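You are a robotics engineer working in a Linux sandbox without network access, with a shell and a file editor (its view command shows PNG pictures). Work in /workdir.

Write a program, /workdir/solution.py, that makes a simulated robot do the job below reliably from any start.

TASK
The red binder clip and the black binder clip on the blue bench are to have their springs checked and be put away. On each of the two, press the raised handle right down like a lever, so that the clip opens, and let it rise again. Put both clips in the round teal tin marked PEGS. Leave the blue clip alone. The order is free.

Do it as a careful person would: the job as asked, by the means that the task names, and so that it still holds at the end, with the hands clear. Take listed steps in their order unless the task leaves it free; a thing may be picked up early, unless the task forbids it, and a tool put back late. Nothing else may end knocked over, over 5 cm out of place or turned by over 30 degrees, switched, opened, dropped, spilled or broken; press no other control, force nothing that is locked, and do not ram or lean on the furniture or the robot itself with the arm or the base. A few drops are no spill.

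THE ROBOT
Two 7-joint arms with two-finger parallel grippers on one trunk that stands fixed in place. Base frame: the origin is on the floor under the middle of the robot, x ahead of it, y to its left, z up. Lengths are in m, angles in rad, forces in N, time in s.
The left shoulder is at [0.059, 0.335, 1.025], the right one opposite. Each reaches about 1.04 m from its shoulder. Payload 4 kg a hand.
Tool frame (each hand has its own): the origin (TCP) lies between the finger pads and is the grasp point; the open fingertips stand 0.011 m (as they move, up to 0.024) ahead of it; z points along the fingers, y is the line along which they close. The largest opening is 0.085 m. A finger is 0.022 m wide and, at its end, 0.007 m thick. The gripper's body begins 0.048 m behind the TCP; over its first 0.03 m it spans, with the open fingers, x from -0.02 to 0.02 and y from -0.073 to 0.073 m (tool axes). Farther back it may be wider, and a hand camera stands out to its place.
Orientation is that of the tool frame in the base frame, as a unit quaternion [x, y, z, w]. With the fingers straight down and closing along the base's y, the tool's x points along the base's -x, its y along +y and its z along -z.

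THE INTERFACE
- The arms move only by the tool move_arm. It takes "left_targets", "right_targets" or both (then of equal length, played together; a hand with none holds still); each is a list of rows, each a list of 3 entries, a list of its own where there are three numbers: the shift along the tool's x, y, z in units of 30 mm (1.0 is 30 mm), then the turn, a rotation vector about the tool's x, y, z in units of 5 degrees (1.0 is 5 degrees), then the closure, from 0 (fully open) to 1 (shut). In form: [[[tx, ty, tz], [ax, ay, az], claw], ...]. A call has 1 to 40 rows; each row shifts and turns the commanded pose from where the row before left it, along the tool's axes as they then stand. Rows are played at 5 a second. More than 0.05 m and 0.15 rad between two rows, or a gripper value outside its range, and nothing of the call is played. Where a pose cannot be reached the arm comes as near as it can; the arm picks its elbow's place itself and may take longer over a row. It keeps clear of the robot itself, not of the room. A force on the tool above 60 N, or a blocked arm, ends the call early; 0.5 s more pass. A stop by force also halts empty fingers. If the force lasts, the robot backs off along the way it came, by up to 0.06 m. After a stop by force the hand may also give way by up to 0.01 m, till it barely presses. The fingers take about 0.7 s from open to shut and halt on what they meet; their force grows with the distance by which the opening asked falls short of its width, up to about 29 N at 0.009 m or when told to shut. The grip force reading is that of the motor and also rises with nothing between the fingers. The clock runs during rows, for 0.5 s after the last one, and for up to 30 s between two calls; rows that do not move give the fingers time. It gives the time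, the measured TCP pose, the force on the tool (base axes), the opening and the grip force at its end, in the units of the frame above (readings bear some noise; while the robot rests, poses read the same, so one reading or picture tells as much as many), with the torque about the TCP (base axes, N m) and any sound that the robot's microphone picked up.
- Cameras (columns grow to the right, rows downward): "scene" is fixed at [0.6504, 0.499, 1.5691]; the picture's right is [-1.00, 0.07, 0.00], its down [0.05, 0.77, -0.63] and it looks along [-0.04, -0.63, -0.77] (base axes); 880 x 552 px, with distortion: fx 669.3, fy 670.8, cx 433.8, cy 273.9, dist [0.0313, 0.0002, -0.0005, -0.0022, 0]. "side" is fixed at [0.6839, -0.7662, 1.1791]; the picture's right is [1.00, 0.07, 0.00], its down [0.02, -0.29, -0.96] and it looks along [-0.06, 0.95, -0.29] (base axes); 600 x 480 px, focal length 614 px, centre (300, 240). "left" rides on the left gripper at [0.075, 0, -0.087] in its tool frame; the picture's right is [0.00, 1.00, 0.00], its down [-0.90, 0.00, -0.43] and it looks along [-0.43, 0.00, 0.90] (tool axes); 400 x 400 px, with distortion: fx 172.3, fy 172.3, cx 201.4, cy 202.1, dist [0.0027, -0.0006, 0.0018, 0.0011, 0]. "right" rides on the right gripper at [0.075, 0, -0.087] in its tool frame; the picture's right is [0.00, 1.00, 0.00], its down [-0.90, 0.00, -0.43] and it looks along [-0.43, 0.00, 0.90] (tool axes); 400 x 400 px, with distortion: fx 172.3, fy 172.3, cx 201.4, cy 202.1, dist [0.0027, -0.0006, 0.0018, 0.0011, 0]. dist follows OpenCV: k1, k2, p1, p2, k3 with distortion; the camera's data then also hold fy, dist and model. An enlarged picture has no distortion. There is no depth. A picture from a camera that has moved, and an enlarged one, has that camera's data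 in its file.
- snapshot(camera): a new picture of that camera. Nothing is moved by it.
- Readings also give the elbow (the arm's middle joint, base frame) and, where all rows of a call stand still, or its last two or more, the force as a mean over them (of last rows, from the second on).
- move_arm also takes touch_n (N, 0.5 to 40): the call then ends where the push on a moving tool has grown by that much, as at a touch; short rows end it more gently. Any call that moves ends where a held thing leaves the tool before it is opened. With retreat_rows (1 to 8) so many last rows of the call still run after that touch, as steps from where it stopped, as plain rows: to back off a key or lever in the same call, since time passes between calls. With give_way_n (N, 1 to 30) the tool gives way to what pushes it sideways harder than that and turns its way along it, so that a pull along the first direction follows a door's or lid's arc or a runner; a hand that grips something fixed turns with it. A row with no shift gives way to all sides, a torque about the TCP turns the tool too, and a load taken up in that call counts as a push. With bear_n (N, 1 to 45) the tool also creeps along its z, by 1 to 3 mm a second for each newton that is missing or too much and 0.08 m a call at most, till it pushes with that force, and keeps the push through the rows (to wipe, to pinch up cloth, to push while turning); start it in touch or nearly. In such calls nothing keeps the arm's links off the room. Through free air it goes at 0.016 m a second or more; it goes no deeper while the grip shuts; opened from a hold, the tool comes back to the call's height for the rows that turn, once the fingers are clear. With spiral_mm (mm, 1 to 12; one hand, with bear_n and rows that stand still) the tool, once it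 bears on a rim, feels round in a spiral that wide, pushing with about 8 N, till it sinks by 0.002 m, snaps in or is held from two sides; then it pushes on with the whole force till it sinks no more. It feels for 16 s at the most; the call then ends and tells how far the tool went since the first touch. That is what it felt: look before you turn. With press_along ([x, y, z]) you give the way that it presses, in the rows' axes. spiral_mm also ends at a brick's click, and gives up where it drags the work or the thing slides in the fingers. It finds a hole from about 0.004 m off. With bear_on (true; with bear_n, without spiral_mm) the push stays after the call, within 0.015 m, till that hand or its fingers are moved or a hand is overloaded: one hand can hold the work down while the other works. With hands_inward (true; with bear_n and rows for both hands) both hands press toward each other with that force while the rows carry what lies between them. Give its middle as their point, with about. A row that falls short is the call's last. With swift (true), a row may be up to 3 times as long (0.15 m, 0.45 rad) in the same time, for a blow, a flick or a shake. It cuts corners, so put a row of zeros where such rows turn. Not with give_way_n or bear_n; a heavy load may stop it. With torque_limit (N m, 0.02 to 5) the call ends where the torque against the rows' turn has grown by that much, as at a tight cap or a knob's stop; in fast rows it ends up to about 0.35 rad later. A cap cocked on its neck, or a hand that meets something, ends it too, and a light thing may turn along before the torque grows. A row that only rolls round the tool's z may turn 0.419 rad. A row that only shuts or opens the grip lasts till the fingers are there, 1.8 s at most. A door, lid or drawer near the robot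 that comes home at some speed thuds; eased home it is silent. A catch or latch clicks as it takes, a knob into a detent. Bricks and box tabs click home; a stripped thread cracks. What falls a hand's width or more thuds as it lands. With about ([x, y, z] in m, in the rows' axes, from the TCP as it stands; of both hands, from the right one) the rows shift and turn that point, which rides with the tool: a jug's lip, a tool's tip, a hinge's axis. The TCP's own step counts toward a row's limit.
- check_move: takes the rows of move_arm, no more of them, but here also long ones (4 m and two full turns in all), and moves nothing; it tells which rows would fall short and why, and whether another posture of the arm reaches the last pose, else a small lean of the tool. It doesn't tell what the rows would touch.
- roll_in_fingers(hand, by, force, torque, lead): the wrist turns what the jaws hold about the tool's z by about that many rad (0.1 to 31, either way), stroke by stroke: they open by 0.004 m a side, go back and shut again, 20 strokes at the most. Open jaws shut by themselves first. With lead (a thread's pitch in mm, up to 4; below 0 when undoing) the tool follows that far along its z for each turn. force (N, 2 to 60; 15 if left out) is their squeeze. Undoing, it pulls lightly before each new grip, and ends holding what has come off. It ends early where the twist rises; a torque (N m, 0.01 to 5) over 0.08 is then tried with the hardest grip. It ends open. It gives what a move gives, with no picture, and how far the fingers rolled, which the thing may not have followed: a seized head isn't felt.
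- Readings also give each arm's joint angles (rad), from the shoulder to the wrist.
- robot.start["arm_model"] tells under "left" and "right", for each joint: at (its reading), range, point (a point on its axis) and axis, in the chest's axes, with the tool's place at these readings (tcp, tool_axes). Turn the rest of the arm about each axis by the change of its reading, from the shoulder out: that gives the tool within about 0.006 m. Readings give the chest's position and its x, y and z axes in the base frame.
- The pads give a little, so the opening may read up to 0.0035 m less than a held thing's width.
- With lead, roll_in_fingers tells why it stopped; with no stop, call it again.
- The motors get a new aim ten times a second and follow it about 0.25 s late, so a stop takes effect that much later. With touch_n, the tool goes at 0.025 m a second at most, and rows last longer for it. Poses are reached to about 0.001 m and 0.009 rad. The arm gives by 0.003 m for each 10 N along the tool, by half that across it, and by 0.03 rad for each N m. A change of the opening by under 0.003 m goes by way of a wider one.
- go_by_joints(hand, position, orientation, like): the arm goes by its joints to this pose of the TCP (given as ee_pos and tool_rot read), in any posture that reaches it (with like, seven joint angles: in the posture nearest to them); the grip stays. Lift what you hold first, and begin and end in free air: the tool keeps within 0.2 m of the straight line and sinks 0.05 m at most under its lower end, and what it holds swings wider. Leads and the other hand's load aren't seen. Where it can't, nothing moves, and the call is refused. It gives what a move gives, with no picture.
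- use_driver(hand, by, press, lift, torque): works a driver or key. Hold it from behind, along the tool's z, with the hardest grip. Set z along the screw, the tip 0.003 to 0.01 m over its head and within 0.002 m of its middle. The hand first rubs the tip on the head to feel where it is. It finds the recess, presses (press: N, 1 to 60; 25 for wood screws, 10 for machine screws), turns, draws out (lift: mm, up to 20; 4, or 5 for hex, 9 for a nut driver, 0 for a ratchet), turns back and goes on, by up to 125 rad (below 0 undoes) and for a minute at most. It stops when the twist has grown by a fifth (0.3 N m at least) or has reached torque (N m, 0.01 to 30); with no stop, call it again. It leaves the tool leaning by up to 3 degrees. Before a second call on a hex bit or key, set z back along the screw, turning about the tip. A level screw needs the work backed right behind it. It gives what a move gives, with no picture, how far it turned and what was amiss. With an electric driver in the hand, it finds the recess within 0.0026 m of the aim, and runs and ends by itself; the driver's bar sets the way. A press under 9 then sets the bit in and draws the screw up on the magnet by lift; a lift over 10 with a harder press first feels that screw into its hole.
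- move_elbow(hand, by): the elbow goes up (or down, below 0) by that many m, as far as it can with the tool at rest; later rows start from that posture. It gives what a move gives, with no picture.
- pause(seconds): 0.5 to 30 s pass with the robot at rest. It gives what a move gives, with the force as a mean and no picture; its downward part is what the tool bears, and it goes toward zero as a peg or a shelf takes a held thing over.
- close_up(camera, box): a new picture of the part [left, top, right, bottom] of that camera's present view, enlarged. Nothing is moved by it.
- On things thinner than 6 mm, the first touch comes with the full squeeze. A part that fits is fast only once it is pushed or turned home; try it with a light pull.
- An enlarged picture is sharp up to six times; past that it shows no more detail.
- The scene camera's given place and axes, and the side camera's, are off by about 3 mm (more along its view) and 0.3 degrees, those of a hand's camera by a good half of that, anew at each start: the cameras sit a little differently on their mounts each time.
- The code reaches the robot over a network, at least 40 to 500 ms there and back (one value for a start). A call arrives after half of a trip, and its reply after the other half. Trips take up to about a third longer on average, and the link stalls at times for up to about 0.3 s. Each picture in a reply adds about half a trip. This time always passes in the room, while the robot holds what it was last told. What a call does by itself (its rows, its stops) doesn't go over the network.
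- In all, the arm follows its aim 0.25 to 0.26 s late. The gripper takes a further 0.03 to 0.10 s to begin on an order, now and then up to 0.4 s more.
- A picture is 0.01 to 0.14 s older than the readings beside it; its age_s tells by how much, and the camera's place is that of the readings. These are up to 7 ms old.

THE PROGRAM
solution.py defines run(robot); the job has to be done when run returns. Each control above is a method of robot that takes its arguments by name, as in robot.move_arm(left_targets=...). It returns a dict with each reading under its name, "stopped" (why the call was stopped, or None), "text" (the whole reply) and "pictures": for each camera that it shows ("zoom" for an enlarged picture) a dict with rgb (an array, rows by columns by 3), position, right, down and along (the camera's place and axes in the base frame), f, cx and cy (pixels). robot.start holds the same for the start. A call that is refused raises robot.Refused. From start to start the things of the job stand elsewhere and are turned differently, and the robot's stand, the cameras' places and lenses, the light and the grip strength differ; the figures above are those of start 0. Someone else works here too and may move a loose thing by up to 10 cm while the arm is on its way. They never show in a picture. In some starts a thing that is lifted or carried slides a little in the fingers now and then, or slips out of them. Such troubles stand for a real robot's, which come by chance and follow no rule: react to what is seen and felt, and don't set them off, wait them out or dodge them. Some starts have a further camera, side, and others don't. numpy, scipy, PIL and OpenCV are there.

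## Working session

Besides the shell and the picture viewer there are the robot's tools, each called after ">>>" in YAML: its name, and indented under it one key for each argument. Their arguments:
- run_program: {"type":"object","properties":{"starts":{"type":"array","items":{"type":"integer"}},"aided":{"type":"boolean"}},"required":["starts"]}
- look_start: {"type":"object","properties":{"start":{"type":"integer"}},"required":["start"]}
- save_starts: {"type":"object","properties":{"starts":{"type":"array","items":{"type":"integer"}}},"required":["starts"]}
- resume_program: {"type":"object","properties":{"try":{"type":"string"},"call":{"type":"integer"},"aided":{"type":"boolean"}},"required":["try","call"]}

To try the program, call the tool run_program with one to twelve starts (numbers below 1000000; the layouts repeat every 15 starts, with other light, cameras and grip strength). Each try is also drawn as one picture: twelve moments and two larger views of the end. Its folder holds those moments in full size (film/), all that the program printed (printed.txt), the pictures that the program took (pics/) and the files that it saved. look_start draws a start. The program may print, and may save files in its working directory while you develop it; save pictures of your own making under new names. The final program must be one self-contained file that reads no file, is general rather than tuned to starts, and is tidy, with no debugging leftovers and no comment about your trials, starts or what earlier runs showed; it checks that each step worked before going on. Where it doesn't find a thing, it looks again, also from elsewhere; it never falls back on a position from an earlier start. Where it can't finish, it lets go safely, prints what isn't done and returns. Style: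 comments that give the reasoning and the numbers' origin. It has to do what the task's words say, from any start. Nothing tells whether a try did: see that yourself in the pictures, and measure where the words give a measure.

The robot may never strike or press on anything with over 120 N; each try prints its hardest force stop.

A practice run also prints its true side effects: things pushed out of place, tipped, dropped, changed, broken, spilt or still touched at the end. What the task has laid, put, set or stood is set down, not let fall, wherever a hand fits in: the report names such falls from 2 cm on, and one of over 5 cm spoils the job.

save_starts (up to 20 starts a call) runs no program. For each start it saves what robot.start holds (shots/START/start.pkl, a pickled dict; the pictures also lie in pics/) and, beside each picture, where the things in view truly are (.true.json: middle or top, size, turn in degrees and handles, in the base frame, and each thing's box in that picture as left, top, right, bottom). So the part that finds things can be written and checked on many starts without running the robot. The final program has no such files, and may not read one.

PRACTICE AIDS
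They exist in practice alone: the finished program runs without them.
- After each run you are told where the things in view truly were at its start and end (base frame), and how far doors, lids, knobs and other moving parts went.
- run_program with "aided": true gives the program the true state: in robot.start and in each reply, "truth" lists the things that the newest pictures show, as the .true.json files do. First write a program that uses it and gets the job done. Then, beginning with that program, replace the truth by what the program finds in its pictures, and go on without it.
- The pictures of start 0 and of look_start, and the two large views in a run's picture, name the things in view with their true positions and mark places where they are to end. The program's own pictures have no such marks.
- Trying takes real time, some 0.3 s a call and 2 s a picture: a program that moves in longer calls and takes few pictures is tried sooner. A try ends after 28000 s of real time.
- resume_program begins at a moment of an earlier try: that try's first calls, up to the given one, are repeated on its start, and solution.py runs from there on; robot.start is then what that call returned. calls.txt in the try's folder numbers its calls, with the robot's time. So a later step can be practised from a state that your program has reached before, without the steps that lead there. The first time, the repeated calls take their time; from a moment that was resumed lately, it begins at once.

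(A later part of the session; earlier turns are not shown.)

View /workdir/runs/036_start121/film.png

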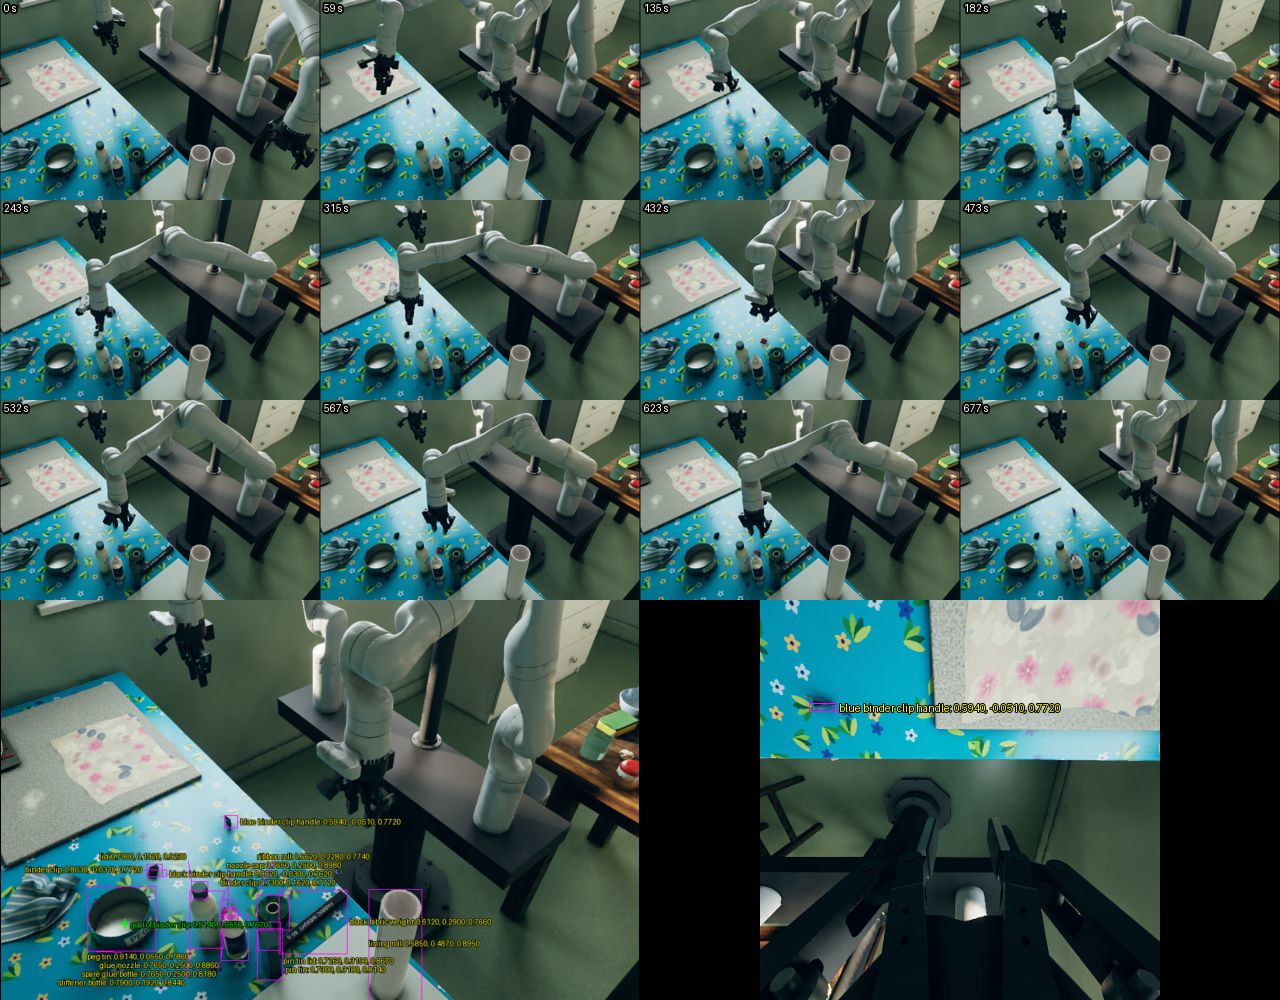

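```bash
cd /workdir; cat src/a_geom.py src/b_view.py src/c_find.py
```

```text
"""Checks the springs of the red and the black binder clip and puts both in the tin.

Both hand cameras first look the bench over for the tin, the clips and what is in the way.
A clip that stands on its end has no raised handle to press down, so it is laid on its face
on a free spot. Shut fingertips then press the raised handle down to its stop and let it
rise. Last the clip is taken by that handle, set down in the tin and looked for there.
Each step starts from a fresh look, and one that does not work out is tried another way.
"""
import collections
import functools
import itertools

import cv2
import numpy as np
from scipy import ndimage, optimize
from scipy.spatial.transform import Rotation

DEG = np.pi / 180
UP = np.array([0.0, 0.0, 1.0])

# The robot, from its description and its arm model.
SHOULDER = {"left": np.array([0.059, 0.335, 1.025]), "right": np.array([0.059, -0.335, 1.025])}
UPPER_ARM, FOREARM = 0.421, 0.314
WRIST = 0.3095            # from the TCP back to the wrist's middle
STRETCH = 0.725           # from shoulder to wrist, 0.01 m short of the straight arm
FOLDED = 0.45             # nearer than this the arm gets in its own way
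WIDEST = 0.085
CAMERA = np.array([0.075, 0, -0.087])

# The part of the bench that the arms reach, and things on it as measured in pictures.
WORK_LOW, WORK_HIGH = (0.48, -0.42), (1.16, 0.45)
BENCH_GUESS = 0.76        # only to start from; the height is measured
TALLEST = 0.19            # the bottles are up to 0.17 m high
TIN_RADIUS, TIN_HEIGHT, TIN_FLOOR = 0.06, 0.052, 0.004


# --------------------------------------------------------------------- poses
# A pose is a 4 x 4 matrix. Lengths are in m unless a table says mm.

def turn(vector):
    return Rotation.from_rotvec(vector).as_matrix()


def turn_vector(matrix):
    return Rotation.from_matrix(matrix).as_rotvec()


def pose(rotation, position):
    T = np.zeros(np.broadcast_shapes(np.shape(rotation)[:-2], np.shape(position)[:-1]) + (4, 4))
    T[..., :3, :3], T[..., :3, 3], T[..., 3, 3] = rotation, position, 1
    return T


def shifted(T, by):
    return pose(T[..., :3, :3], T[..., :3, 3] + by)


def backed(T, by):
    """Drawn back along the fingers."""
    return shifted(T, -by * T[..., :3, 2])


def apply(T, points):
    return points @ T[:3, :3].T + T[:3, 3]


def apart(A, B):
    """Distance and angle between two poses."""
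    return np.linalg.norm(A[:3, 3] - B[:3, 3]), np.linalg.norm(turn_vector(A[:3, :3].T @ B[:3, :3]))


def wrap(angle):
    return (angle + np.pi) % (2 * np.pi) - np.pi


def heading(angle):
    return np.stack([np.cos(angle), np.sin(angle)], -1)


def tool_rotation(twist, lean):
    """Fingers down with the camera toward `twist`, then leant so that they point
    toward the level vector `lean` by its length in rad."""
    return turn([lean[1], -lean[0], 0]) @ turn(twist * UP) @ np.diag([1.0, -1.0, -1.0])


def twist_and_lean(T):
    """The inverse of tool_rotation."""
    level = np.hypot(T[..., 0, 2], T[..., 1, 2])
    lean = T[..., :2, 2] * (np.arctan2(level, -T[..., 2, 2]) / np.maximum(level, 1e-9))[..., None]
    return np.arctan2(T[..., 1, 0] + T[..., 0, 1], T[..., 0, 0] - T[..., 1, 1]), lean


def bearing(side, point):
    """The level direction from that arm's shoulder to the point."""
    return np.arctan2(point[..., 1] - SHOULDER[side][1], point[..., 0] - SHOULDER[side][0])


# ------------------------------------------------------------------ pictures

class View:
    """A picture and its camera. `mount` is the camera's correction, shared by all its views."""

    def __init__(self, camera, picture, mount):
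        self.camera, self.mount = camera, mount
        self.rgb = np.asarray(picture["rgb"], np.float32)
        axes = np.column_stack([picture["right"], picture["down"], picture["along"]])
        self.given = pose(Rotation.from_matrix(axes).as_matrix(), picture["position"])
        self.focal = np.array([picture["f"], picture.get("fy", picture["f"])])
        self.centre = np.array([picture["cx"], picture["cy"]])
        self.dist = np.array(picture.get("dist", np.zeros(5)), float)
        self.size = np.array(self.rgb.shape[1::-1])

    @property
    def place(self):
        return self.given @ pose(turn(self.mount[3:]), self.mount[:3])

    def project(self, points):
        """Pixels of the points, and whether the picture shows them."""
        T = self.place
        local = (points - T[:3, 3]) @ T[:3, :3]
        depth = np.maximum(local[..., 2], 1e-3)
        x, y = np.clip(local[..., 0] / depth, -3, 3), np.clip(local[..., 1] / depth, -3, 3)
        k1, k2, p1, p2, _ = self.dist
        r2 = x * x + y * y
        radial = 1 + k1 * r2 + k2 * r2 * r2
        bent = np.stack([x * radial + 2 * p1 * x * y + p2 * (r2 + 2 * x * x),
                         y * radial + 2 * p2 * x * y + p1 * (r2 + 2 * y * y)], -1)
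        pixels = bent * self.focal + self.centre
        shown = np.all((pixels > 1) & (pixels < self.size - 2), -1)
        if self.camera != "scene":
            # The fingertips stand 0.08 under the axis of a hand camera; lower down it sees the gripper.
            shown &= y < 0.07 + 0.2 * np.clip(np.abs(x) - 0.5, 0, 1)
        return pixels, shown

    def sample(self, points, image=None):
        """Colours (or values of `image`) at a two-dimensional array of points."""
        pixels, shown = self.project(points)
        image = self.rgb if image is None else image
        return cv2.remap(image, pixels.astype(np.float32), None, cv2.INTER_LINEAR,
                         borderMode=cv2.BORDER_REPLICATE), shown

    def rays(self, points):
        """Directions to the points, in the camera's own axes."""
        T = self.place
        return (points - T[:3, 3]) @ T[:3, :3]

    def hit(self, rays, z):
        """Where rays in the camera's own axes meet the level z."""
        T = self.place
        way = rays @ T[:3, :3].T
        return T[:3, 3] + way * (z - T[2, 3]) / way[..., 2:]


class Grid:
    """Level points `step` apart between two corners; the first index runs along x."""

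    def __init__(self, low, high, step):
        self.low, self.step = np.array(low, float), step
        self.xy = np.stack(np.meshgrid(*[np.arange(a, b, step) for a, b in zip(low, high)], indexing="ij"), -1)
        self.shape = self.xy.shape[:2]

    def at(self, z):
        return np.dstack([self.xy, np.full(self.shape, z)])

    def index(self, points):
        cells = np.rint((points[..., :2] - self.low) / self.step).astype(int)
        return tuple(np.clip(cells[..., k], 0, self.shape[k] - 1) for k in (0, 1))


def blur(image, sigma):
    return cv2.GaussianBlur(image, (0, 0), sigma)


def calibrate(views, mounts, felt):
    """The cameras sit some mm off their given places, and a handle is only 13 mm wide.
    The cloth's print has to fall on the same spot of the bench from every view: fit the mounts
    (in place) to that, and the bench's height unless it has been felt. Returns the height."""
    level, doubt = (BENCH_GUESS, 0.01) if felt is None else (felt, 0.0)
    grid = Grid(WORK_LOW, WORK_HIGH, 0.002)
    prints = []
    for view in views:
        rgb, shown = view.sample(grid.at(level))
        # Leaves and flowers stand out in the red share, whatever the light.
        share = rgb[..., 0] / (rgb.sum(-1) + 30)
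        cloth = blur(cloth_like(rgb).astype(np.float32), 6) > 0.5
        prints.append((blur(share, 1), cloth & ndimage.minimum_filter(shown, 25)))
    matches = []
    for i, j in itertools.combinations(range(len(views)), 2):
        (a, good_a), (b, good_b) = prints[i], prints[j]
        mask = ndimage.binary_erosion(good_a & good_b) & np.pad(np.ones(np.subtract(grid.shape, 36), bool), 18)
        corners = cv2.goodFeaturesToTrack(a, 25, 0.05, 15, mask=mask.astype(np.uint8), blockSize=7)
        pairs = []
        for col, row in np.zeros((0, 2), int) if corners is None else corners[:, 0].astype(int):
            fit = cv2.matchTemplate(b[row - 17:row + 18, col - 17:col + 18], a[row - 9:row + 10, col - 9:col + 10],
                                    cv2.TM_CCOEFF_NORMED)
            r, c = np.unravel_index(fit.argmax(), fit.shape)
            if fit[r, c] > 0.88 and 0 < r < 16 and 0 < c < 16:
                shift = [r - 8 + peak(fit[r - 1:r + 2, c]), c - 8 + peak(fit[r, c - 1:c + 2]), 0]
                spot = np.append(grid.xy[row, col], level)
                pairs.append((spot, spot + grid.step * np.array(shift)))
        if pairs:
            pairs = np.array(pairs)
            matches.append((views[i], views[i].rays(pairs[:, 0]), views[j], views[j].rays(pairs[:, 1])))
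    # Stated errors of a mount: 3 mm (more along the view) and 0.3 degrees, half of it on a hand.
    spread = np.concatenate([np.array([0.003, 0.003, 0.006] + [0.3 * DEG] * 3) * (1 if name == "scene" else 0.6)
                             for name in mounts] + [[doubt]])

    def misfit(values):
        for k, mount in enumerate(mounts.values()):
            mount[:] = (values * spread)[6 * k:6 * k + 6]
        z = level + values[-1] * spread[-1]
        gaps = [(a.hit(rays_a, z) - b.hit(rays_b, z))[:, :2].ravel() for a, rays_a, b, rays_b in matches]
        return np.concatenate([gap / 0.001 for gap in gaps] + [values])

    best = optimize.least_squares(misfit, np.zeros(len(spread)), loss="soft_l1").x
    misfit(best)
    return level + best[-1] * spread[-1]


def peak(three):
    """Offset of the top of a parabola through three values."""
    return 0.5 * (three[0] - three[2]) / min(three[0] - 2 * three[1] + three[2], -1e-6)


def cloth_like(rgb):
    """The cloth's ground is a strong cyan-blue: little red, green a little under blue."""
    red, green, blue = np.moveaxis(rgb, -1, 0)
    return (red < 0.45 * blue) & (green > 0.55 * blue) & (green < 1.15 * blue) & (blue > 45)


# ------------------------------------------------------- finding the things

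FLAT = 0.015              # the bare cloth's relief is about 0.005, a clip's 0.03 to 0.13
FINE = Grid(np.subtract(WORK_LOW, 0.03), np.add(WORK_HIGH, 0.03), 0.002)


def find_tin(views, level, low=WORK_LOW, high=WORK_HIGH):
    """Middle of the tin and a score from 0 to 1: at the height of its rim every view has
    an edge along the same circle, with no cloth inside."""
    grid = Grid(np.subtract(low, 0.07), np.add(high, 0.07), 0.002)
    x, y = np.mgrid[-35:36, -35:36] * grid.step
    radius, angle = np.hypot(x, y), np.arctan2(y, x)
    ring = np.exp(-0.5 * ((radius - TIN_RADIUS + 0.001) / 0.0012) ** 2)
    ring /= ring.sum()
    inside = (radius < TIN_RADIUS - 0.006) / np.sum(radius < TIN_RADIUS - 0.006)

    def gather(image, kernel):
        return cv2.filter2D(image.astype(np.float32), -1, kernel, borderType=cv2.BORDER_CONSTANT)

    along, across, seen, cloth = np.zeros((4,) + grid.shape)
    for view in views:
        rgb, shown = view.sample(grid.at(level + TIN_HEIGHT))
        dx, dy = np.gradient(blur(np.log(rgb + 15), 0.7), axis=(0, 1))
        # Edge directions as double angles, all edges above the grain counting alike.
        weight = shown / ((dx * dx + dy * dy).sum(-1) + 0.003)
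        along += (dx * dx - dy * dy).sum(-1) * weight
        across += 2 * (dx * dy).sum(-1) * weight
        seen += shown
        cloth += cloth_like(rgb) & shown
    edge = gather(along, ring * np.cos(2 * angle)) + gather(across, ring * np.sin(2 * angle))
    score = edge / (gather(seen, ring) + 0.3) * (1 - gather(cloth, inside) / (gather(seen, inside) + 0.1))
    best = np.unravel_index(score.argmax(), grid.shape)
    return grid.xy[best], score[best]


def median_of(values, seen):
    """The median over the first axis, of the values that were seen."""
    ordered, count = np.sort(np.where(seen, values, np.inf), 0), seen.sum(0, keepdims=True)
    middle = np.take_along_axis(ordered, (count - 1) // 2, 0) + np.take_along_axis(ordered, count // 2, 0)
    return np.where(count > 0, middle / 2, 0)[0].astype(np.float32)


def lightness(rgb):
    """Red, black and dark blue things all lack the cloth's green and blue."""
    return np.log(rgb[..., 1] + rgb[..., 2] + 20)


def relief(views, level):
    """How much the views differ at the height of the bench: print and shadows look the same
    from everywhere (under FLAT), whatever stands on the bench does not."""
    details, seen = [], []
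    for view in views:
        rgb, shown = view.sample(FINE.at(level))
        light = lightness(rgb)
        details.append(blur(light, 1) - cv2.medianBlur((40 * light).astype(np.uint8), 21).astype(np.float32) / 40)
        seen.append(ndimage.minimum_filter(shown, 7))
    common = median_of(np.array(details), np.array(seen))
    # A view may be one cell off, and glare may flatten its contrast.
    high, low = ndimage.maximum_filter(common, 3), ndimage.minimum_filter(common, 3)
    differences = []
    for detail, shown in zip(details, seen):
        gain = blur(detail * common * shown, 15) / (blur(common * common * shown, 15) + 1e-4)
        detail = detail / gain.clip(0.4, 2)
        differences.append(blur(np.maximum(detail - high, low - detail).clip(0), 3))
    return median_of(np.array(differences), np.array(seen))


def isolated(image, half):
    """By how much a spot exceeds every straight stroke through it, `half` cells to each side."""
    ends = np.rint(half * heading(np.arange(8) * np.pi / 8)).astype(int)
    strokes = [cv2.line(np.zeros((2 * half + 1,) * 2, np.uint8), tuple(half - end), tuple(half + end), 1)
               for end in ends]
    return image - np.max([cv2.morphologyEx(image, cv2.MORPH_OPEN, stroke) for stroke in strokes], 0)


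def clip_spots(views, level, rough):
    """Where clips may be, likeliest first: small things that stand by themselves in the
    relief `rough`, with flat bench around, and are dark at half a clip's height."""
    dark, seen = np.zeros((2,) + FINE.shape)
    for view in views:
        rgb, shown = view.sample(FINE.at(level + 0.010))
        dark += np.minimum(isolated(-lightness(blur(rgb, 1)), 10), 1) * shown
        seen += shown
    score = (ndimage.maximum_filter(isolated(np.log(rough + 0.01), 14), 9) + 2 * blur(dark / (seen + 0.7), 1)
             + 2 * blur((rough < FLAT).astype(np.float32), 12))
    inside = np.all((FINE.xy >= WORK_LOW) & (FINE.xy <= WORK_HIGH), -1)
    tops = (score == ndimage.maximum_filter(score, 21)) & inside
    return FINE.xy[tops][np.argsort(-score[tops])]
```

```bash
cd /workdir; cat src/d_clip.py src/e_room.py
```

```text
# ------------------------------------------------------------------ the clip
# Its frame: origin in the middle of the back, x to the mouth, z along the hinge. Sizes are
# read from enlarged pictures (mm): a wedge, and on each face a wire loop that is the handle.

BODY = np.array([[x, side * y, end * 12.5] for x, y in ((0, 6.2), (20, 1.0))
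                 for side in (1, -1) for end in (1, -1)]) / 1000
WIRE = np.array([[18, 1.9, 7.5], [-8, 8.9, 3.3], [-17, 11.3, 6.5],
                 [-17, 11.3, -6.5], [-8, 8.9, -3.3], [18, 1.9, -7.5]]) / 1000
CORE = np.array([0.007, 0, 0])
WEDGE = 15 * DEG
BULK, BULK_RADIUS = np.array([[0.006, 0, 0], [-0.012, 0, 0]]), 0.017       # two balls that enclose it

Clip = collections.namedtuple("Clip", "rest xy yaw")
Sight = collections.namedtuple("Sight", "score clip redness blueness")
SURE, FAIR, LIKELY = 0.6, 0.52, 0.42      # clips fit with 0.55 to 0.8, other things with up to 0.53
IN_SHADE = 0.44                           # in the tin clips fit with 0.49 to 0.7, its bare floor with under 0.41


def alike(a, b):
    """Whether two fits show the same clip at the same place; each is good to 1.5 mm and 2 degrees."""
    return a.rest == b.rest and np.linalg.norm(a.xy - b.xy) < 0.005 and abs(wrap(a.yaw - b.yaw)) < 9 * DEG


def clip_pose(rest, xy, yaw, level):
    """Pose of a clip whose body's middle is over xy. It is "standing" on a three-cornered
    end, or "lying" on its +y face with the other handle raised."""
    if rest == "standing":
        R, height = np.eye(3), 0.0125
    else:
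        R, height = turn([0, WEDGE, 0]) @ turn([-np.pi / 2, 0, 0]), 0.0052
    R = turn(yaw * UP) @ R
    return pose(R, np.append(xy, level + height) - R @ CORE)


def clip_marks(view, T):
    """What the view should show of a clip at T: for its wires, its outline and its inside,
    pixels, the direction across each (rad) and weights that add up to one."""
    eye = (view.place[:3, 3] - T[:3, 3]) @ T[:3, :3]
    corners = view.project(apply(T, np.vstack([BODY, WIRE, WIRE * [1, -1, 1]])))[0]
    hull = cv2.convexHull(corners[:8].astype(np.float32))[:, 0]

    def along(starts, ends, count):
        steps = ends - starts
        parts = (np.arange(count) + 0.5) / count
        points = (starts[:, None] + steps[:, None] * parts[:, None]).reshape(-1, starts.shape[1])
        return (points, np.repeat(np.arctan2(steps[:, 0], -steps[:, 1]), count),
                np.repeat(np.linalg.norm(steps, axis=1), count))

    wires = [along(corners[k:k + 5], corners[k + 1:k + 6], 6) for k in (8, 14)]
    pixels, normals, weights = (np.concatenate(part) for part in zip(*wires))
    # A wire is hidden where it lies inside the outline and its face is turned away.
    away = np.repeat([(eye - WIRE[0] * [1, s, 1]) @ [np.sin(WEDGE), s * np.cos(WEDGE), 0] < 0 for s in (1, -1)], 30)
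    sides = np.roll(hull, -1, 0) - hull
    offsets = pixels[:, None] - hull
    inside = np.all(sides[:, 0] * offsets[..., 1] - sides[:, 1] * offsets[..., 0] > 0, 1)
    weights = weights * ~(away & inside)
    outline = along(hull, np.roll(hull, -1, 0), 5)
    middle = hull.mean(0)
    inner = np.vstack([middle + share * (hull - middle) for share in (0.35, 0.7)])
    return [(pixels, normals, weights / weights.sum()), (outline[0], outline[1], outline[2] / outline[2].sum()),
            (inner, np.zeros(len(inner)), np.full(len(inner), 1 / len(inner)))]


class Evidence:
    """Maps from 0 to 1 of thin lines, edges (both by direction) and darkness around a spot of a view."""
    DIRECTIONS, SCALE, HALF = 12, 2500, 160      # 2.5 px a mm, 64 mm to each side
    SHARES = (0.5, 0.35, 0.15)                   # the wires tell a clip best from the print

    def __init__(self, view, spot):
        self.view = view
        self.middle = view.project(spot)[0]
        self.zoom = self.SCALE * view.rays(spot)[2] / view.focal[0]
        size = (2 * self.HALF,) * 2
        warp = np.column_stack([self.zoom * np.eye(2), self.HALF - self.zoom * self.middle])
        rgb = cv2.warpAffine(blur(view.rgb, max(0.5, 0.5 / self.zoom)), warp, size, borderMode=cv2.BORDER_REPLICATE)
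        image = np.log(rgb + 15)

        def moved(source, by):
            return cv2.warpAffine(source, np.column_stack([np.eye(2), by]), size, borderMode=cv2.BORDER_REPLICATE)

        lines, edges = [], []
        for angle in np.arange(self.DIRECTIONS) * np.pi / self.DIRECTIONS:
            across, way = heading(angle), heading(angle + np.pi / 2)
            smooth = sum(moved(image, k * way) for k in (-4, -2, 0, 2, 4)) / 5
            # A line differs from both of its sides in the same way, an edge from one side only.
            line = np.max([((smooth - moved(smooth, d * across)) * (smooth - moved(smooth, -d * across))).sum(-1)
                           for d in (2.5, 4.5)], 0).clip(0)
            edge = np.square(moved(smooth, 1.2 * across) - moved(smooth, -1.2 * across)).sum(-1)
            lines.append(np.sqrt(line) / (np.sqrt(line) + 0.3))
            edges.append(np.sqrt(edge) / (np.sqrt(edge) + 0.3))
        light = np.log(rgb[..., 1] + rgb[..., 2] + 20)
        dark = np.clip(np.median(light) - light, 0, 0.8) / 0.8
        # Grain and print answer in all directions; only what stands out from that counts.
        self.maps = [(np.array(m) - 0.7 * np.min(m, 0)).astype(np.float32) for m in (lines, edges)] + [dark[None]]
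        self.wide = [ndimage.maximum_filter(m, (1, 5, 5)) for m in self.maps]

    def cells(self, pixels, normals, count):
        return np.rint(normals * count / np.pi).astype(int) % count, (pixels - self.middle) * self.zoom + self.HALF

    def parts(self, T):
        values = []
        for maps, (pixels, normals, weights) in zip(self.maps, clip_marks(self.view, T)):
            layer, at = self.cells(pixels, normals, len(maps))
            values.append(weights @ ndimage.map_coordinates(maps, [layer, at[:, 1], at[:, 0]], order=1))
        return np.array(values)

    def score(self, T):
        return self.parts(T) @ self.SHARES

    def sweep(self, T, shifts):
        """Rough scores for T moved by each of the level shifts."""
        spot = apply(T, CORE)
        moves = np.rint((self.view.project(spot + shifts)[0] - self.view.project(spot)[0]) * self.zoom).astype(int)
        width, total = 2 * self.HALF, 0
        for maps, share, (pixels, normals, weights) in zip(self.wide, self.SHARES, clip_marks(self.view, T)):
            layer, at = self.cells(pixels, normals, len(maps))
            first = (layer * width + np.rint(at[:, 1]).astype(int)) * width + np.rint(at[:, 0]).astype(int)
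            total += share * weights @ maps.take(first[:, None] + moves @ [1, width], mode="clip")
        return total


def fit_clip(view, xy, level, reach=0.025):
    """The clip within `reach` of xy that fits an enlarged view best."""
    evidence = Evidence(view, np.append(xy, level + 0.01))
    shifts = Grid([-reach] * 2, [reach] * 2, 0.0012).at(0).reshape(-1, 3)
    yaws, unit, results = np.arange(60) * 6 * DEG, np.array([0.001, 0.001, 3 * DEG]), []

    def misfit(step, rest, start):
        x, y, yaw = start + step * unit
        return -evidence.score(clip_pose(rest, [x, y], yaw, level))

    for rest in ("standing", "lying"):
        rough = np.array([evidence.sweep(clip_pose(rest, xy, yaw, level), shifts) for yaw in yaws])
        best = rough.max(1)
        tops = np.flatnonzero(best == ndimage.maximum_filter1d(best, 5, mode="wrap"))
        for k in tops[np.argsort(-best[tops])][:3]:
            start = np.append(xy + shifts[rough[k].argmax(), :2], yaws[k])
            fit = optimize.minimize(misfit, np.zeros(3), (rest, start), "Nelder-Mead", options=dict(
                initial_simplex=np.vstack([-0.4 * np.ones(3), np.eye(3)]), xatol=0.1, fatol=0.002))
            found = start + fit.x * unit
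            results.append((-fit.fun, Clip(rest, found[:2], wrap(found[2]))))
    score, clip = max(results, key=lambda result: result[0])
    return Sight(score, clip, *tint(view, clip_pose(*clip, level)))


def redness(rgb):
    return (rgb[..., 0] - rgb[..., 1]) / (rgb[..., 0] + rgb[..., 1] + 20)


def tint(view, T):
    """How red and how blue the body at T is. Its best-lit tenth tells most; blue is judged
    against the cloth around it, which takes out the light and the camera's cast."""
    hull = cv2.convexHull(np.rint(view.project(apply(T, BODY))[0]).astype(np.int32))
    body = cv2.fillConvexPoly(np.zeros(view.rgb.shape[:2], np.uint8), hull, 1)
    if not body.any():
        return 0.0, 0.0
    rgb = blur(view.rgb, 1)
    cloth = rgb[cloth_like(rgb) & (cv2.dilate(body, np.ones((81, 81), np.uint8)) > body)]
    _, green, blue = np.median(cloth, 0) if len(cloth) > 200 else (0, 115, 135)
    rgb = rgb[body > 0]
    return np.percentile(redness(rgb), 90), np.percentile(rgb[:, 2] / blue - rgb[:, 1] / green, 90)


def colour_of(sight):
    """Limits halfway between the kinds: redness is over 0.15 or under 0, blueness over 0.15 or under 0.1."""
    return "red" if sight.redness > 0.075 else "blue" if sight.blueness > 0.125 else "black"


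def by_colour(sights):
    """The clips that were seen, by name. Of two dark ones, the bluer is the blue one in any light."""
    clips = {colour_of(sight): sight.clip for sight in sorted(sights, key=lambda sight: sight.score)}
    dark = sorted((sight for sight in sights if colour_of(sight) != "red"), key=lambda sight: sight.blueness)
    if len(dark) == 2:
        clips["black"], clips["blue"] = dark[0].clip, dark[1].clip
    return clips


def clips_in_tin(view, tin, level):
    """The clips that a view shows on the tin's floor. They are told by their shape, as red is
    nearly black in the wall's shade. A fit farther out than 0.043 m is the wall itself."""
    seeds = tin + 0.024 * heading((np.arange(4) + 0.5) * np.pi / 2)
    sights, clips = [fit_clip(view, xy, level + TIN_FLOOR, 0.02) for xy in seeds], []
    for score, clip, _, _ in sorted(sights, key=lambda sight: -sight.score):
        if (score > IN_SHADE and np.linalg.norm(clip.xy - tin) < 0.043
                and all(np.linalg.norm(clip.xy - other.xy) > 0.018 for other in clips)):
            clips.append(clip)
    return clips


def red_in_tin(view, tin, level):
    """Whether a view shows a red patch in the tin, a fifth of a clip's face or more."""
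    grid, eye, height = Grid(tin - 0.07, tin + 0.07, 0.001), view.place[:3, 3], TIN_FLOOR + 0.008
    rgb, shown = view.sample(grid.at(level + height))
    at_rim = grid.xy + (eye[:2] - grid.xy) * (TIN_HEIGHT - height) / (eye[2] - level - height)
    for xy in (grid.xy, at_rim):
        shown &= np.linalg.norm(xy - tin, axis=-1) < TIN_RADIUS - 0.004
    return opened((redness(blur(rgb, 1)) > 0.15) & shown, 3).sum() * grid.step ** 2 > 0.01 ** 2


# ------------------------------------------------------- what is in the way

def disc(cells):
    return cv2.getStructuringElement(cv2.MORPH_ELLIPSE, (cells | 1,) * 2)


def opened(mask, cells):
    """The mask without its parts narrower than so many cells."""
    return cv2.morphologyEx(mask.astype(np.uint8), cv2.MORPH_OPEN, disc(cells), borderType=cv2.BORDER_REPLICATE) > 0


def bare_bench(view, level, tin, grid):
    """The cells of the bench that the view sees with nothing before them."""
    rgb, shown = view.sample(grid.at(level))
    red, green, blue = np.moveaxis(blur(rgb, 0.7), -1, 0)
    cloth = cloth_like(rgb) & shown
    if cloth.sum() < 500:
        return np.zeros(grid.shape, bool)
    # Dark green things come near the cloth's colour, but are greener or darker than its shaded part.
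    hue = green / (blue + 1)
    shaded = (hue < np.percentile(hue[cloth], 30) + 0.07) & (blue > 0.6 * np.percentile(blue[cloth], 20))
    cloth &= (blue > 120) | shaded
    bare = cloth | ((green > 50) & (green > 1.05 * red) & (green > 1.5 * blue) & shown)
    # Gaps no larger than a flower (30 mm) count as bench; the clips are added by their fits.
    labels, _ = ndimage.label(opened(~bare, 5))
    small = [max(rows.stop - rows.start, cols.stop - cols.start) * grid.step < 0.036
             for rows, cols in ndimage.find_objects(labels)]
    bare = np.array([True] + small)[labels]
    # The tin's wall has the cloth's colour.
    eye = view.place[:3, 3]
    for height in np.linspace(0, TIN_HEIGHT, 4):
        scale = (eye[2] - level) / (eye[2] - level - height)
        bare &= np.linalg.norm(grid.xy - eye[:2] - (tin - eye[:2]) * scale, axis=-1) > TIN_RADIUS * scale
    return np.pad(opened(bare, 5)[1:-1, 1:-1], 1)


def height_map(views, level, tin, rough):
    """How high things stand over each cell of the work area. Where a view sees the bench,
    nothing is on that ray; a column is solid up to its lowest point that two views find free."""
    grid = Grid(WORK_LOW, WORK_HIGH, 0.004)
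    wider = Grid(np.subtract(WORK_LOW, 0.15), np.add(WORK_HIGH, 0.15), 0.002)
    steps = np.arange(0, TALLEST, 0.005)
    free = np.zeros((len(steps),) + grid.shape, int)
    for view in views:
        bare, eye = bare_bench(view, level, tin, wider), view.place[:3, 3]
        for k, height in enumerate(steps[steps < eye[2] - level - 0.05]):
            free[k] += bare[wider.index(eye[:2] + (grid.xy - eye[:2]) / (1 - height / (eye[2] - level)))]
    heights = np.where((free >= 2).any(0), steps[(free >= 2).argmax(0)], TALLEST)
    rough = rough[FINE.index(grid.xy)]
    # Glare hides the cloth too, but has no relief.
    heights[(ndimage.maximum_filter(rough, 9) < 2 * FLAT) & (heights < 0.06) & (free[0] > 0)] = 0
    # No cloth shows past wide things, so they seem tall. Where no view has cloth over 0.1 m and
    # there is little relief, it is a mat or a sheet; before the first cloth it is the floor.
    low = (cv2.dilate(opened(free[0] == 0, 25).astype(np.uint8), disc(7)) > 0) & ~opened(rough > 3 * FLAT, 7)
    low[:np.argmax((heights == 0).mean(1) > 0.3) + 3] = True
    heights[low] = np.minimum(heights[low], 0.02)
    heights[np.linalg.norm(grid.xy - tin, axis=-1) < TIN_RADIUS + 0.012] = 0
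    return grid, cv2.morphologyEx(heights, cv2.MORPH_OPEN, disc(3))


def fingertip(opening):
    """How far the fingertips stand ahead of the TCP: 24 mm shut, 23 half open, 11 open."""
    return 0.024 - 0.013 * (opening / WIDEST) ** 3.5


@functools.lru_cache
def hand_balls(opening):
    """The gripper, its camera and the wrist as balls (x, y, z, radius in the tool frame),
    measured in mm from side views of the hand."""
    w, tip = 500 * opening, 1000 * fingertip(opening)

    def block(xs, ys, zs, radius):
        return [(x, y, z, radius) for x in xs for y in ys for z in zs]

    def link(xs, start, end, radius):
        return [(x, y, z, radius) for x in xs for y, z in np.linspace(start, end, 6)]

    elbow = (54 + 0.3 * w, -66 - 0.4 * min(w, 25))
    finger = (block((-7.5, 0, 7.5), [w + 3.5], np.linspace(-14, tip - 3.5, 6), 3.5)
              + block((-4.5, 4.5), [w + 10.5], np.linspace(-14, tip - 8.5, 5), 3.5)
              + link((-14, 14), (w + 7, -24), (13, -70), 6)
              + link((-7, 7), (w + 25, -25), elbow, 7)
              + block((-7, 7), [w + 15], [-19], 7) + block((-6, 6), [48], [-82], 9))
    rest = (block((-10, 10), (-32, -11, 11, 32), (-60, -76, -92), 11)
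            + [(26 * np.cos(a), 26 * np.sin(a), -112, 13) for a in np.arange(10) * np.pi / 5]
            + block([0], [0], range(-135, -230, -20), 39) + block([0], [0], range(-240, -330, -25), 48)
            + block([-41], (-9, 9), (-91, -109), 13)
            + [(83, 0, -99, 21), (58, 0, -118, 14)] + block((48, 68), (-32, -11, 11, 32), [-150], 15))
    return np.vstack([finger, np.multiply(finger, [1, -1, 1, 1]), rest]) / 1000


def clip_balls(T):
    """The corners of a clip at T, as balls."""
    return np.column_stack([apply(T, np.vstack([BODY, WIRE, WIRE * [1, -1, 1]])), np.zeros(20)])


def lowest(poses, balls):
    """The height of the lowest point of the balls, for each tool pose."""
    return (poses[..., 2, :3] @ balls[:, :3].T - balls[:, 3]).min(-1) + poses[..., 2, 3]


class Room:
    """What stands on the bench: the tin and the clips by their shapes, the rest by its height."""

    def __init__(self, views, level, tin):
        self.level, self.tin, self.clips = level, tin, {}
        self.rough = relief(views, level)
        self.grid, self.heights = height_map(views, level, tin, self.rough)
        self.forget_clips()

    def forget_clips(self):
        """Takes the traces of the known clips out of the maps, since those are going to move."""
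        for clip in self.clips.values():
            self.heights[(np.linalg.norm(self.grid.xy - clip.xy, axis=-1) < 0.028) & (self.heights < 0.06)] = 0
            self.rough[np.linalg.norm(FINE.xy - clip.xy, axis=-1) < 0.035] = 0
        self.flat_around = ndimage.distance_transform_edt(self.rough < 2 * FLAT) * FINE.step
        solid = np.arange(0.002, TALLEST + 0.08, self.grid.step) < self.heights[..., None]
        self.distance = ((ndimage.distance_transform_edt(~solid) - 0.5) * self.grid.step).astype(np.float32)

    def gaps(self, points, but=None):
        """Distance from points to the nearest thing, the bench and the clip `but` aside."""
        up = points[..., 2] - self.level
        layer = np.clip((up / self.grid.step).astype(int), 0, self.distance.shape[2] - 1)
        gap = self.distance[self.grid.index(points) + (layer,)]
        # Nothing is known of what stands to the sides of the work area.
        gap = np.minimum(gap, np.minimum(points[..., 1] - WORK_LOW[1], WORK_HIGH[1] - points[..., 1]))
        from_wall = np.linalg.norm(points[..., :2] - self.tin, axis=-1) - TIN_RADIUS + 0.001
        gap = np.minimum(gap, np.hypot(from_wall, np.maximum(up - TIN_HEIGHT, 0)) - 0.001)
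        for colour, clip in self.clips.items():
            if colour != but:
                for middle in apply(clip_pose(*clip, self.level), BULK):
                    gap = np.minimum(gap, np.linalg.norm(points - middle, axis=-1) - BULK_RADIUS)
        return gap

    def clearance(self, poses, balls, but=None):
        """The least gap of the balls, for each tool pose."""
        points = balls[:, :3] @ np.swapaxes(poses[..., :3, :3], -1, -2) + poses[..., None, :3, 3]
        return (self.gaps(points, but) - balls[:, 3]).min(-1)

    def in_sight(self, eye, spot, but=None):
        line = spot + (eye - spot) * np.linspace(0.1, 1, 60)[:, None]
        return self.gaps(line, but).min() > 0.012
```

```bash
cd /workdir; cat src/f_plan.py
```

```text
# ------------------------------------------------------------------ planning

HOVER = 0.07              # from this far back the clip lies on the hand camera's axis
# A clip is taken by its handles' ends: a standing one across both, a lying one across the raised one.
WIDTH = {"standing": 0.023, "lying": 0.017}
STRADDLE = 0.038          # the opening on the way in: 7 mm to spare beside each handle
LET_GO = {"standing": 0.034, "lying": 0.024}       # just frees the clip, as the tin has little room
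# Degrees by which a hand may lean, along the clip and across it, to reach far or past a neighbour.
PITCHES, ROLLS = range(-40, 41, 10), (0, -6, 6, -12, 12, -18, 18, -24, 24)
LEAST_GAP = 0.003         # about the error of a place seen plus that of a pose reached

Option = collections.namedtuple("Option", "cost side pose")


def strain(side, poses, stretch=STRETCH):
    """A small cost for poses that the arm reaches, and infinity for the others."""
    wrist = backed(poses, WRIST)[..., :3, 3]
    twist, lean = twist_and_lean(poses)
    outward, arm = bearing(side, wrist), np.linalg.norm(wrist - SHOULDER[side], axis=-1)
    twisted, leant = np.abs(wrap(twist - outward)), np.sum(lean * heading(outward), -1)
    # The last joint turns 175 degrees each way from outward; the wrist bends 117 degrees inward.
    fits = (FOLDED < arm) & (arm < stretch) & (twisted < 145 * DEG) & (leant > -18 * DEG)
    # With the hand in line with the forearm the wrist may flip over, so it stays bent by 20 degrees.
    slope = (np.arcsin((wrist[..., 2] - SHOULDER[side][2]) / arm)
             - np.arccos(np.clip((arm ** 2 + FOREARM ** 2 - UPPER_ARM ** 2) / (2 * arm * FOREARM), -1, 1)))
    fits &= slope + np.pi / 2 - leant > 20 * DEG
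    # The other hand waits 0.3 m off the middle, and the two need 0.16 m between their axes.
    fits &= wrist[..., 1] * np.sign(SHOULDER[side][1]) > -0.14
    return np.where(fits, 0.2 * twisted, np.inf)


def crowding(gap, wanted=0.02):
    """A cost that grows as a gap falls short of the wanted one."""
    return np.where(gap >= LEAST_GAP, 4 * np.square(np.maximum(1 - gap / wanted, 0)), np.inf)


def ranked(room, poses, costs, balls, but, stretch=STRETCH):
    """The poses that an arm reaches with a free way in along the fingers, best first.
    `costs` has the poses' own costs for each arm that may be used."""
    options = []
    for side in costs:
        total = costs[side] + strain(side, poses, stretch)
        keep = np.flatnonzero(np.isfinite(total))
        if len(keep):
            way = np.array([backed(poses[keep], by) for by in (0, HOVER / 3, 2 * HOVER / 3, HOVER)])
            total = total[keep] + crowding(room.clearance(way, balls, but).min(0))
            options += [Option(cost, side, T) for cost, T in zip(total, poses[keep]) if np.isfinite(cost)]
    return sorted(options, key=lambda option: option.cost)


@functools.lru_cache
def grips(rest):
    """Tool poses that hold a clip which rests at the origin and points along x, and their costs."""
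    T, width = clip_pose(rest, (0, 0), 0, 0), WIDTH[rest]
    spot = apply(T, np.array([-0.016, 0, 0] if rest == "standing" else [-0.018, -0.0115, 0]))
    poses, costs = [], []
    for flip, pitch, roll in itertools.product((0, np.pi), PITCHES, ROLLS):
        R = turn([roll * DEG, 0, 0]) @ tool_rotation(flip, [pitch * DEG, 0])
        # The pads reach 7 mm past a raised handle, and down to 8 mm over the bench at a standing clip.
        G = backed(pose(R, spot), fingertip(width) - 0.007)
        spare = lowest(G, hand_balls(width)) - 0.008 if rest == "standing" else 0
        # Rolled, the upper finger has to go deeper to meet its side, but the lower one to stay off the bench.
        spare += width * abs(np.sin(roll * DEG)) * (1 if rest == "standing" else 0.5)
        poses.append(backed(G, min(spare, lowest(G, hand_balls(STRADDLE)) - 0.0015) / R[2, 2]))
        # Rolled by over 20 degrees, the pads twist a single handle flat between them.
        costs.append(np.inf if rest == "lying" and abs(roll) > 20 else (pitch / 30) ** 2 + (roll / 9) ** 2)
    return np.array(poses), np.array(costs)


def placed(clip, level):
    """From a clip that rests at the origin and points along x to this one."""
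    return pose(turn(clip.yaw * UP), np.append(clip.xy, level))


def grip_options(room, colour, clip, further=None, stretch=STRETCH):
    """`further` has, for each arm and grip, the cost of what is to be done with it."""
    poses, costs = grips(clip.rest)
    costs = {side: costs + (further[side] if further else 0) for side in SHOULDER}
    return ranked(room, placed(clip, room.level) @ poses, costs, hand_balls(STRADDLE), colour, stretch)


def in_hand(grip, clip, level):
    """The clip's pose in the tool frame; the pads square it up as they shut."""
    held = np.linalg.inv(grip) @ clip_pose(*clip, level)
    across = held[:3, 1 if clip.rest == "standing" else 2]
    held[:3, :3] = turn(np.cross(across, [0, np.sign(across[1]), 0])) @ held[:3, :3]
    return held


@functools.lru_cache
def presses():
    """Shut fingertips on the raised handle's end, for a clip that lies at the origin. Their
    end face slopes down to the tail, so that it stays on the lever's end all the way."""
    # The pads' rounded ends meet the wire 1.9 mm sooner than their nominal length says.
    end = apply(clip_pose("lying", (0, 0), 0, 0), np.array([-0.017, -0.0118, 0])) + 0.0019 * UP
    ways = list(itertools.product((-np.pi / 2, np.pi / 2), (4, 9, 14)))
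    return (np.array([backed(pose(tool_rotation(twist, [tilt * DEG, 0]), end), fingertip(0)) for twist, tilt in ways]),
            np.array([(tilt - 4) / 3 for _, tilt in ways]))


def press_options(room, colour, clip, stretch=STRETCH):
    poses, costs = presses()
    costs = dict.fromkeys(SHOULDER, costs)
    return ranked(room, placed(clip, room.level) @ poses, costs, hand_balls(0.0), colour, stretch)


def release(held, rest):
    """Tool pose that lets a held clip come to lie at the origin, pointing along x."""
    if rest == "lying":
        return clip_pose("lying", (0, 0), 0, 0.0005) @ np.linalg.inv(held)
    # A standing clip tips over at 26 degrees. Rolled by 40, mouth down, with the lower finger
    # just off the bench, it settles on its face about 11 mm to that side.
    T = pose(turn([0, 12 * DEG, 0]) @ turn([-40 * DEG, 0, 0]), [-CORE[0], -0.003, 0]) @ np.linalg.inv(held)
    return shifted(T, (0.0025 - lowest(T, np.vstack([hand_balls(LET_GO[rest]), clip_balls(held)]))) * UP)


def way_out(T, yaw, rest):
    """After a release: a standing clip's handle rests on the lower finger till that is drawn off the tail."""
    if rest == "lying":
        return [backed(T, HOVER)]
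    off = shifted(T, np.append(-0.03 * heading(yaw), 0.004))
    return [off, shifted(off, 0.05 * UP)]


def bench_spots(room, spots, but):
    """For spots on the bench: the gap to the nearest thing, the distance from the nearer
    shoulder, and a cost that is nought where there is room to work within easy reach."""
    gaps = np.minimum(room.gaps(spots, but), np.linalg.norm(spots[..., :2] - room.tin, axis=-1) - TIN_RADIUS)
    gaps = np.minimum(gaps, room.flat_around[FINE.index(spots)] + 0.005)
    far = np.min([np.linalg.norm((spots - shoulder)[..., :2], axis=-1) for shoulder in SHOULDER.values()], 0)
    return gaps, far, 40 * np.maximum(0.08 - gaps, 0) + 20 * np.maximum(far - 0.7, 0)


def bench_touches(room):
    """Options for shut, upright fingertips on one of the barest spots of the bench."""
    spots = Grid(WORK_LOW, WORK_HIGH, 0.015).at(room.level + 0.002).reshape(-1, 3)
    costs = bench_spots(room, spots, None)[2]
    best = np.argsort(costs)[:40]
    poses = pose(tool_rotation(0, (0, 0)), spots[best] + (fingertip(0) - 0.002) * UP)
    return ranked(room, poses, dict.fromkeys(SHOULDER, costs[best]), hand_balls(0.0), None)


def plan_drag(room, colour, clip):
    """For a clip that no grip reaches: options for shut fingertips on its top, and the shift
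    that draws it along a free lane toward a better place."""
    lanes = np.column_stack([0.06 * heading(np.arange(12) * 30 * DEG), np.zeros(12)])
    along = np.append(clip.xy, room.level + 0.002) + lanes * np.linspace(0, 1, 5)[:, None, None]
    gaps, _, costs = bench_spots(room, along, colour)
    shift = lanes[np.argmin(costs[-1] + 100 * (gaps.min(0) < min(gaps[0, 0] - 0.002, 0.025)))]
    top, balls = np.append(clip.xy, room.level + (0.025 if clip.rest == "standing" else 0.012)), hand_balls(0.0)
    poses, costs = [], []
    for twist, toward, tilt in itertools.product(range(-90, 91, 30), range(-75, 76, 25), range(0, 50, 8)):
        R = tool_rotation(twist * DEG, tilt * DEG * heading(toward * DEG))
        # A leaning fingertip touches with its lowest edge or corner.
        points = balls[:, :3] @ R.T - balls[:, 3:] * UP
        poses.append(pose(R, top - points[points[:, 2] < points[:, 2].min() + 0.002].mean(0)))
        costs.append(tilt / 20)
    ends = shifted(np.array(poses), shift)
    costs += crowding(room.clearance(ends, balls, colour))
    return ranked(room, np.array(poses), {side: costs + strain(side, ends) for side in SHOULDER}, balls, colour), shift


def plan_laying(room, colour, clip, choices, to_tin):
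    """One of the choices (grip option, clip's pose in that hand) and a free spot to lay the clip,
    where it can be pressed and then picked up for the tin: (grip option, clip as it will lie)."""
    releases = [release(held, clip.rest) for _, held in choices]
    spots = Grid(WORK_LOW, WORK_HIGH, 0.015).at(room.level + 0.002).reshape(-1, 3)
    gaps, far, costs = bench_spots(room, spots, colour)
    costs += 8 * np.linalg.norm(spots[:, :2] - clip.xy, axis=1)
    good = np.flatnonzero((gaps > 0.04) & (far < 0.79))
    best = (np.inf, None)
    for k in good[np.argsort(costs[good])]:
        for yaw in np.arange(12) * 30 * DEG:
            if costs[k] + choices[0][0].cost + 1.5 > best[0]:
                return best[1]
            lying, cost = Clip("lying", spots[k, :2], yaw), costs[k]
            # It lands some mm off, so these two keep 0.012 m of reach in hand.
            options = press_options(room, colour, lying, STRETCH - 0.012)
            options = options[:1] and options[:1] + grip_options(room, colour, lying, to_tin, STRETCH - 0.012)[:1]
            if len(options) < 2:
                continue
            cost += options[0].cost + options[1].cost
            for (grip, held), T in zip(choices, releases):
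                T = placed(lying, room.level) @ T
                way = np.array([shifted(T, 0.03 * UP), T] + way_out(T, yaw, clip.rest))
                total = cost + grip.cost + strain(grip.side, way).max()
                if total < best[0]:
                    balls = np.vstack([hand_balls(LET_GO[clip.rest]), clip_balls(held)])
                    total += crowding(room.clearance(way, balls, colour).min(), 0.03)
                    best = min(best, (total, (grip, lying)), key=lambda choice: choice[0])
    return best[1]


def tin_poses(room, side):
    """How deep the empty hand gets into the tin, for each lean and each spot of its fingertips.
    A far tin needs a leaning hand, which the rim keeps from the floor."""
    outward, balls = bearing(side, room.tin), hand_balls(LET_GO["lying"])
    offsets = Grid((-0.04, -0.04), (0.041, 0.041), 0.008).at(0).reshape(-1, 3) @ turn(outward * UP).T
    tips = np.append(room.tin, room.level) + offsets[np.linalg.norm(offsets, axis=1) < 0.041]
    poses = np.vstack([backed(pose(tool_rotation(outward + twist * DEG, tilt * DEG * heading(outward)), tips),
                              fingertip(LET_GO["lying"])) for twist in (0, -60, 60) for tilt in range(0, 55, 3)])
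    poses = shifted(poses, (room.level + TIN_FLOOR + 0.004 - lowest(poses, balls))[:, None] * UP)
    poses, found = poses[np.isfinite(strain(side, poses, STRETCH + 0.005))], []
    for _ in range(12):
        free = room.clearance(poses, balls) > 0.006
        found.append(poses[free])
        poses = shifted(poses[~free], 0.003 * UP)
    return np.vstack(found)


def tin_costs(room, side, poses, held, taken):
    """The poses raised till the held clip and the fingertips clear the tin's floor and the other
    clip (`taken`: its balls, from the tin's middle), and their costs: it is to fall as little as can be."""
    middle, fingers = np.append(room.tin, room.level + TIN_FLOOR), hand_balls(LET_GO["lying"])
    balls = np.vstack([clip_balls(held), fingers[fingers[:, 2] > 0.01]])
    points = balls[:, :3] @ poses[:, :3, :3].swapaxes(1, 2) + poses[:, None, :3, 3] - middle
    floor = np.zeros(points.shape[:2])
    for ball in taken:
        inside = (BULK_RADIUS + 0.002) ** 2 - np.square(points[..., :2] - ball[:2]).sum(-1)
        floor = np.maximum(floor, (inside > 0) * (ball[2] + np.sqrt(inside.clip(0))))
    poses = shifted(poses, (floor + 0.0015 + balls[:, 3] - points[..., 2]).max(-1).clip(0)[:, None] * UP)
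    core = poses[:, :3, :3] @ apply(held, CORE) + poses[:, :3, 3] - middle
    # The first clip goes to the far half, which leaves the near half and the way in for the second.
    aim, pull = (np.zeros(2), 10) if len(taken) else (0.028 * heading(bearing(side, room.tin)), 80)
    costs = 200 * core[:, 2] + pull * np.linalg.norm(core[:, :2] - aim, axis=1) + 4 * (1 + poses[:, 2, 2])
    fits = (np.linalg.norm(points[..., :2], axis=-1).max(-1) < TIN_RADIUS - 0.008) & (core[:, 2] < 0.045)
    return poses, np.where(fits, costs + strain(side, poses, STRETCH + 0.005), np.inf)


def costs_to_tin(room, poses, taken):
    """For each arm and each grip of a lying clip, what its best release in the tin costs."""
    helds = [in_hand(grip, Clip("lying", np.zeros(2), 0.0), 0) for grip in grips("lying")[0][::len(ROLLS)]]
    costs = {side: np.array([tin_costs(room, side, poses[side], held, taken)[1].min(initial=np.inf) for held in helds])
             for side in poses}
    least = min(cost.min() for cost in costs.values())
    return {side: np.repeat(cost - (least if np.isfinite(least) else 0), len(ROLLS)) for side, cost in costs.items()}


def path(side, A, B, step=0.035, turn_step=0.12):
    """Poses from A (left out) to B. The wrist turns the way round that its last joint allows,
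    and what lies beyond the arm's reach on the way is drawn in."""
    ends = []
    for T in (A, B):
        twist, lean = twist_and_lean(T)
        outward = bearing(side, backed(T, WRIST)[:3, 3])
        ends.append(np.concatenate([T[:3, 3], [outward + wrap(twist - outward)], lean]))
    change = ends[1] - ends[0]
    count = max(np.linalg.norm(change[:3]) / step, (abs(change[3]) + np.linalg.norm(change[4:])) / turn_step, 1)
    values = np.linspace(ends[0], ends[1], int(np.ceil(count)) + 1)[1:]
    return np.array([drawn_in(side, pose(tool_rotation(v[3], v[4:]), v[:3]), STRETCH + 0.007) for v in values])


def drawn_in(side, T, stretch):
    """T, moved level toward the shoulder if its wrist is farther out than `stretch`."""
    arm = backed(T, WRIST)[:3, 3] - SHOULDER[side]
    level = np.hypot(arm[0], arm[1])
    return shifted(T, np.append(arm[:2], 0) * min(np.sqrt(max(stretch ** 2 - arm[2] ** 2, 0)) / level - 1, 0))


def route(room, side, A, B, balls):
    """Corners of the lowest way from A to B that keeps clear of everything, or None."""
    ends = room.clearance(np.array([A, B]), balls).min()
    floor = min(lowest(np.array([A, B]), balls).min() - 0.004, room.level + 0.02)
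    for wanted in (0.02, 0.012, LEAST_GAP):
        for rise, along in itertools.product(np.arange(0, 0.28, 0.02), (0, 1)):
            corners = []
            for T in (A, B):
                more = max(min(A[2, 3], B[2, 3]) + rise - T[2, 3], 0)
                raised = backed(T, more / max(-T[2, 2], 0.5)) if along else shifted(T, more * UP)
                corners.append(drawn_in(side, raised, STRETCH) if more else T)
            corners = [A] + corners + [B]
            way = np.vstack([path(side, a, b, 0.008, 0.06) for a, b in zip(corners, corners[1:])])
            # Near its ends a way can be no freer than they are.
            from_ends = np.min([np.linalg.norm(way[:, :3, 3] - T[:3, 3], axis=1) for T in (A, B)], 0)
            if (lowest(way, balls).min() > floor
                    and np.all(room.clearance(way, balls) > np.minimum(wanted, ends - 0.003 + 0.15 * from_ends))):
                return corners[1:]
    return None


def viewpoints(room, spot):
    """Poses above everything from which a hand camera sees the spot, nearest arm first."""
    spot, options = np.append(spot, room.level + 0.01), []
    for side, twist, tilt in itertools.product(SHOULDER, (0, -60, 60), (10, 25, 40, 55)):
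        outward = bearing(side, spot)
        R = tool_rotation(outward + twist * DEG, tilt * DEG * heading(outward))
        sight = R @ [-np.sin(14 * DEG), 0, np.cos(14 * DEG)]       # clear of the fingertips in the picture
        T = pose(R, spot - R @ CAMERA)
        T = shifted(T, sight * (room.level + TALLEST + 0.04 - lowest(T, hand_balls(WIDEST))) / sight[2])
        cost = strain(side, T, STRETCH - 0.01) + tilt / 40 + 3 * np.linalg.norm(spot - SHOULDER[side])
        if np.isfinite(cost) and abs(T[1, 3]) < 0.33:
            hidden = not room.in_sight(apply(T, CAMERA), spot)
            options.append(Option(cost + 5 * hidden, side, T))
    return sorted(options, key=lambda option: option.cost)
```

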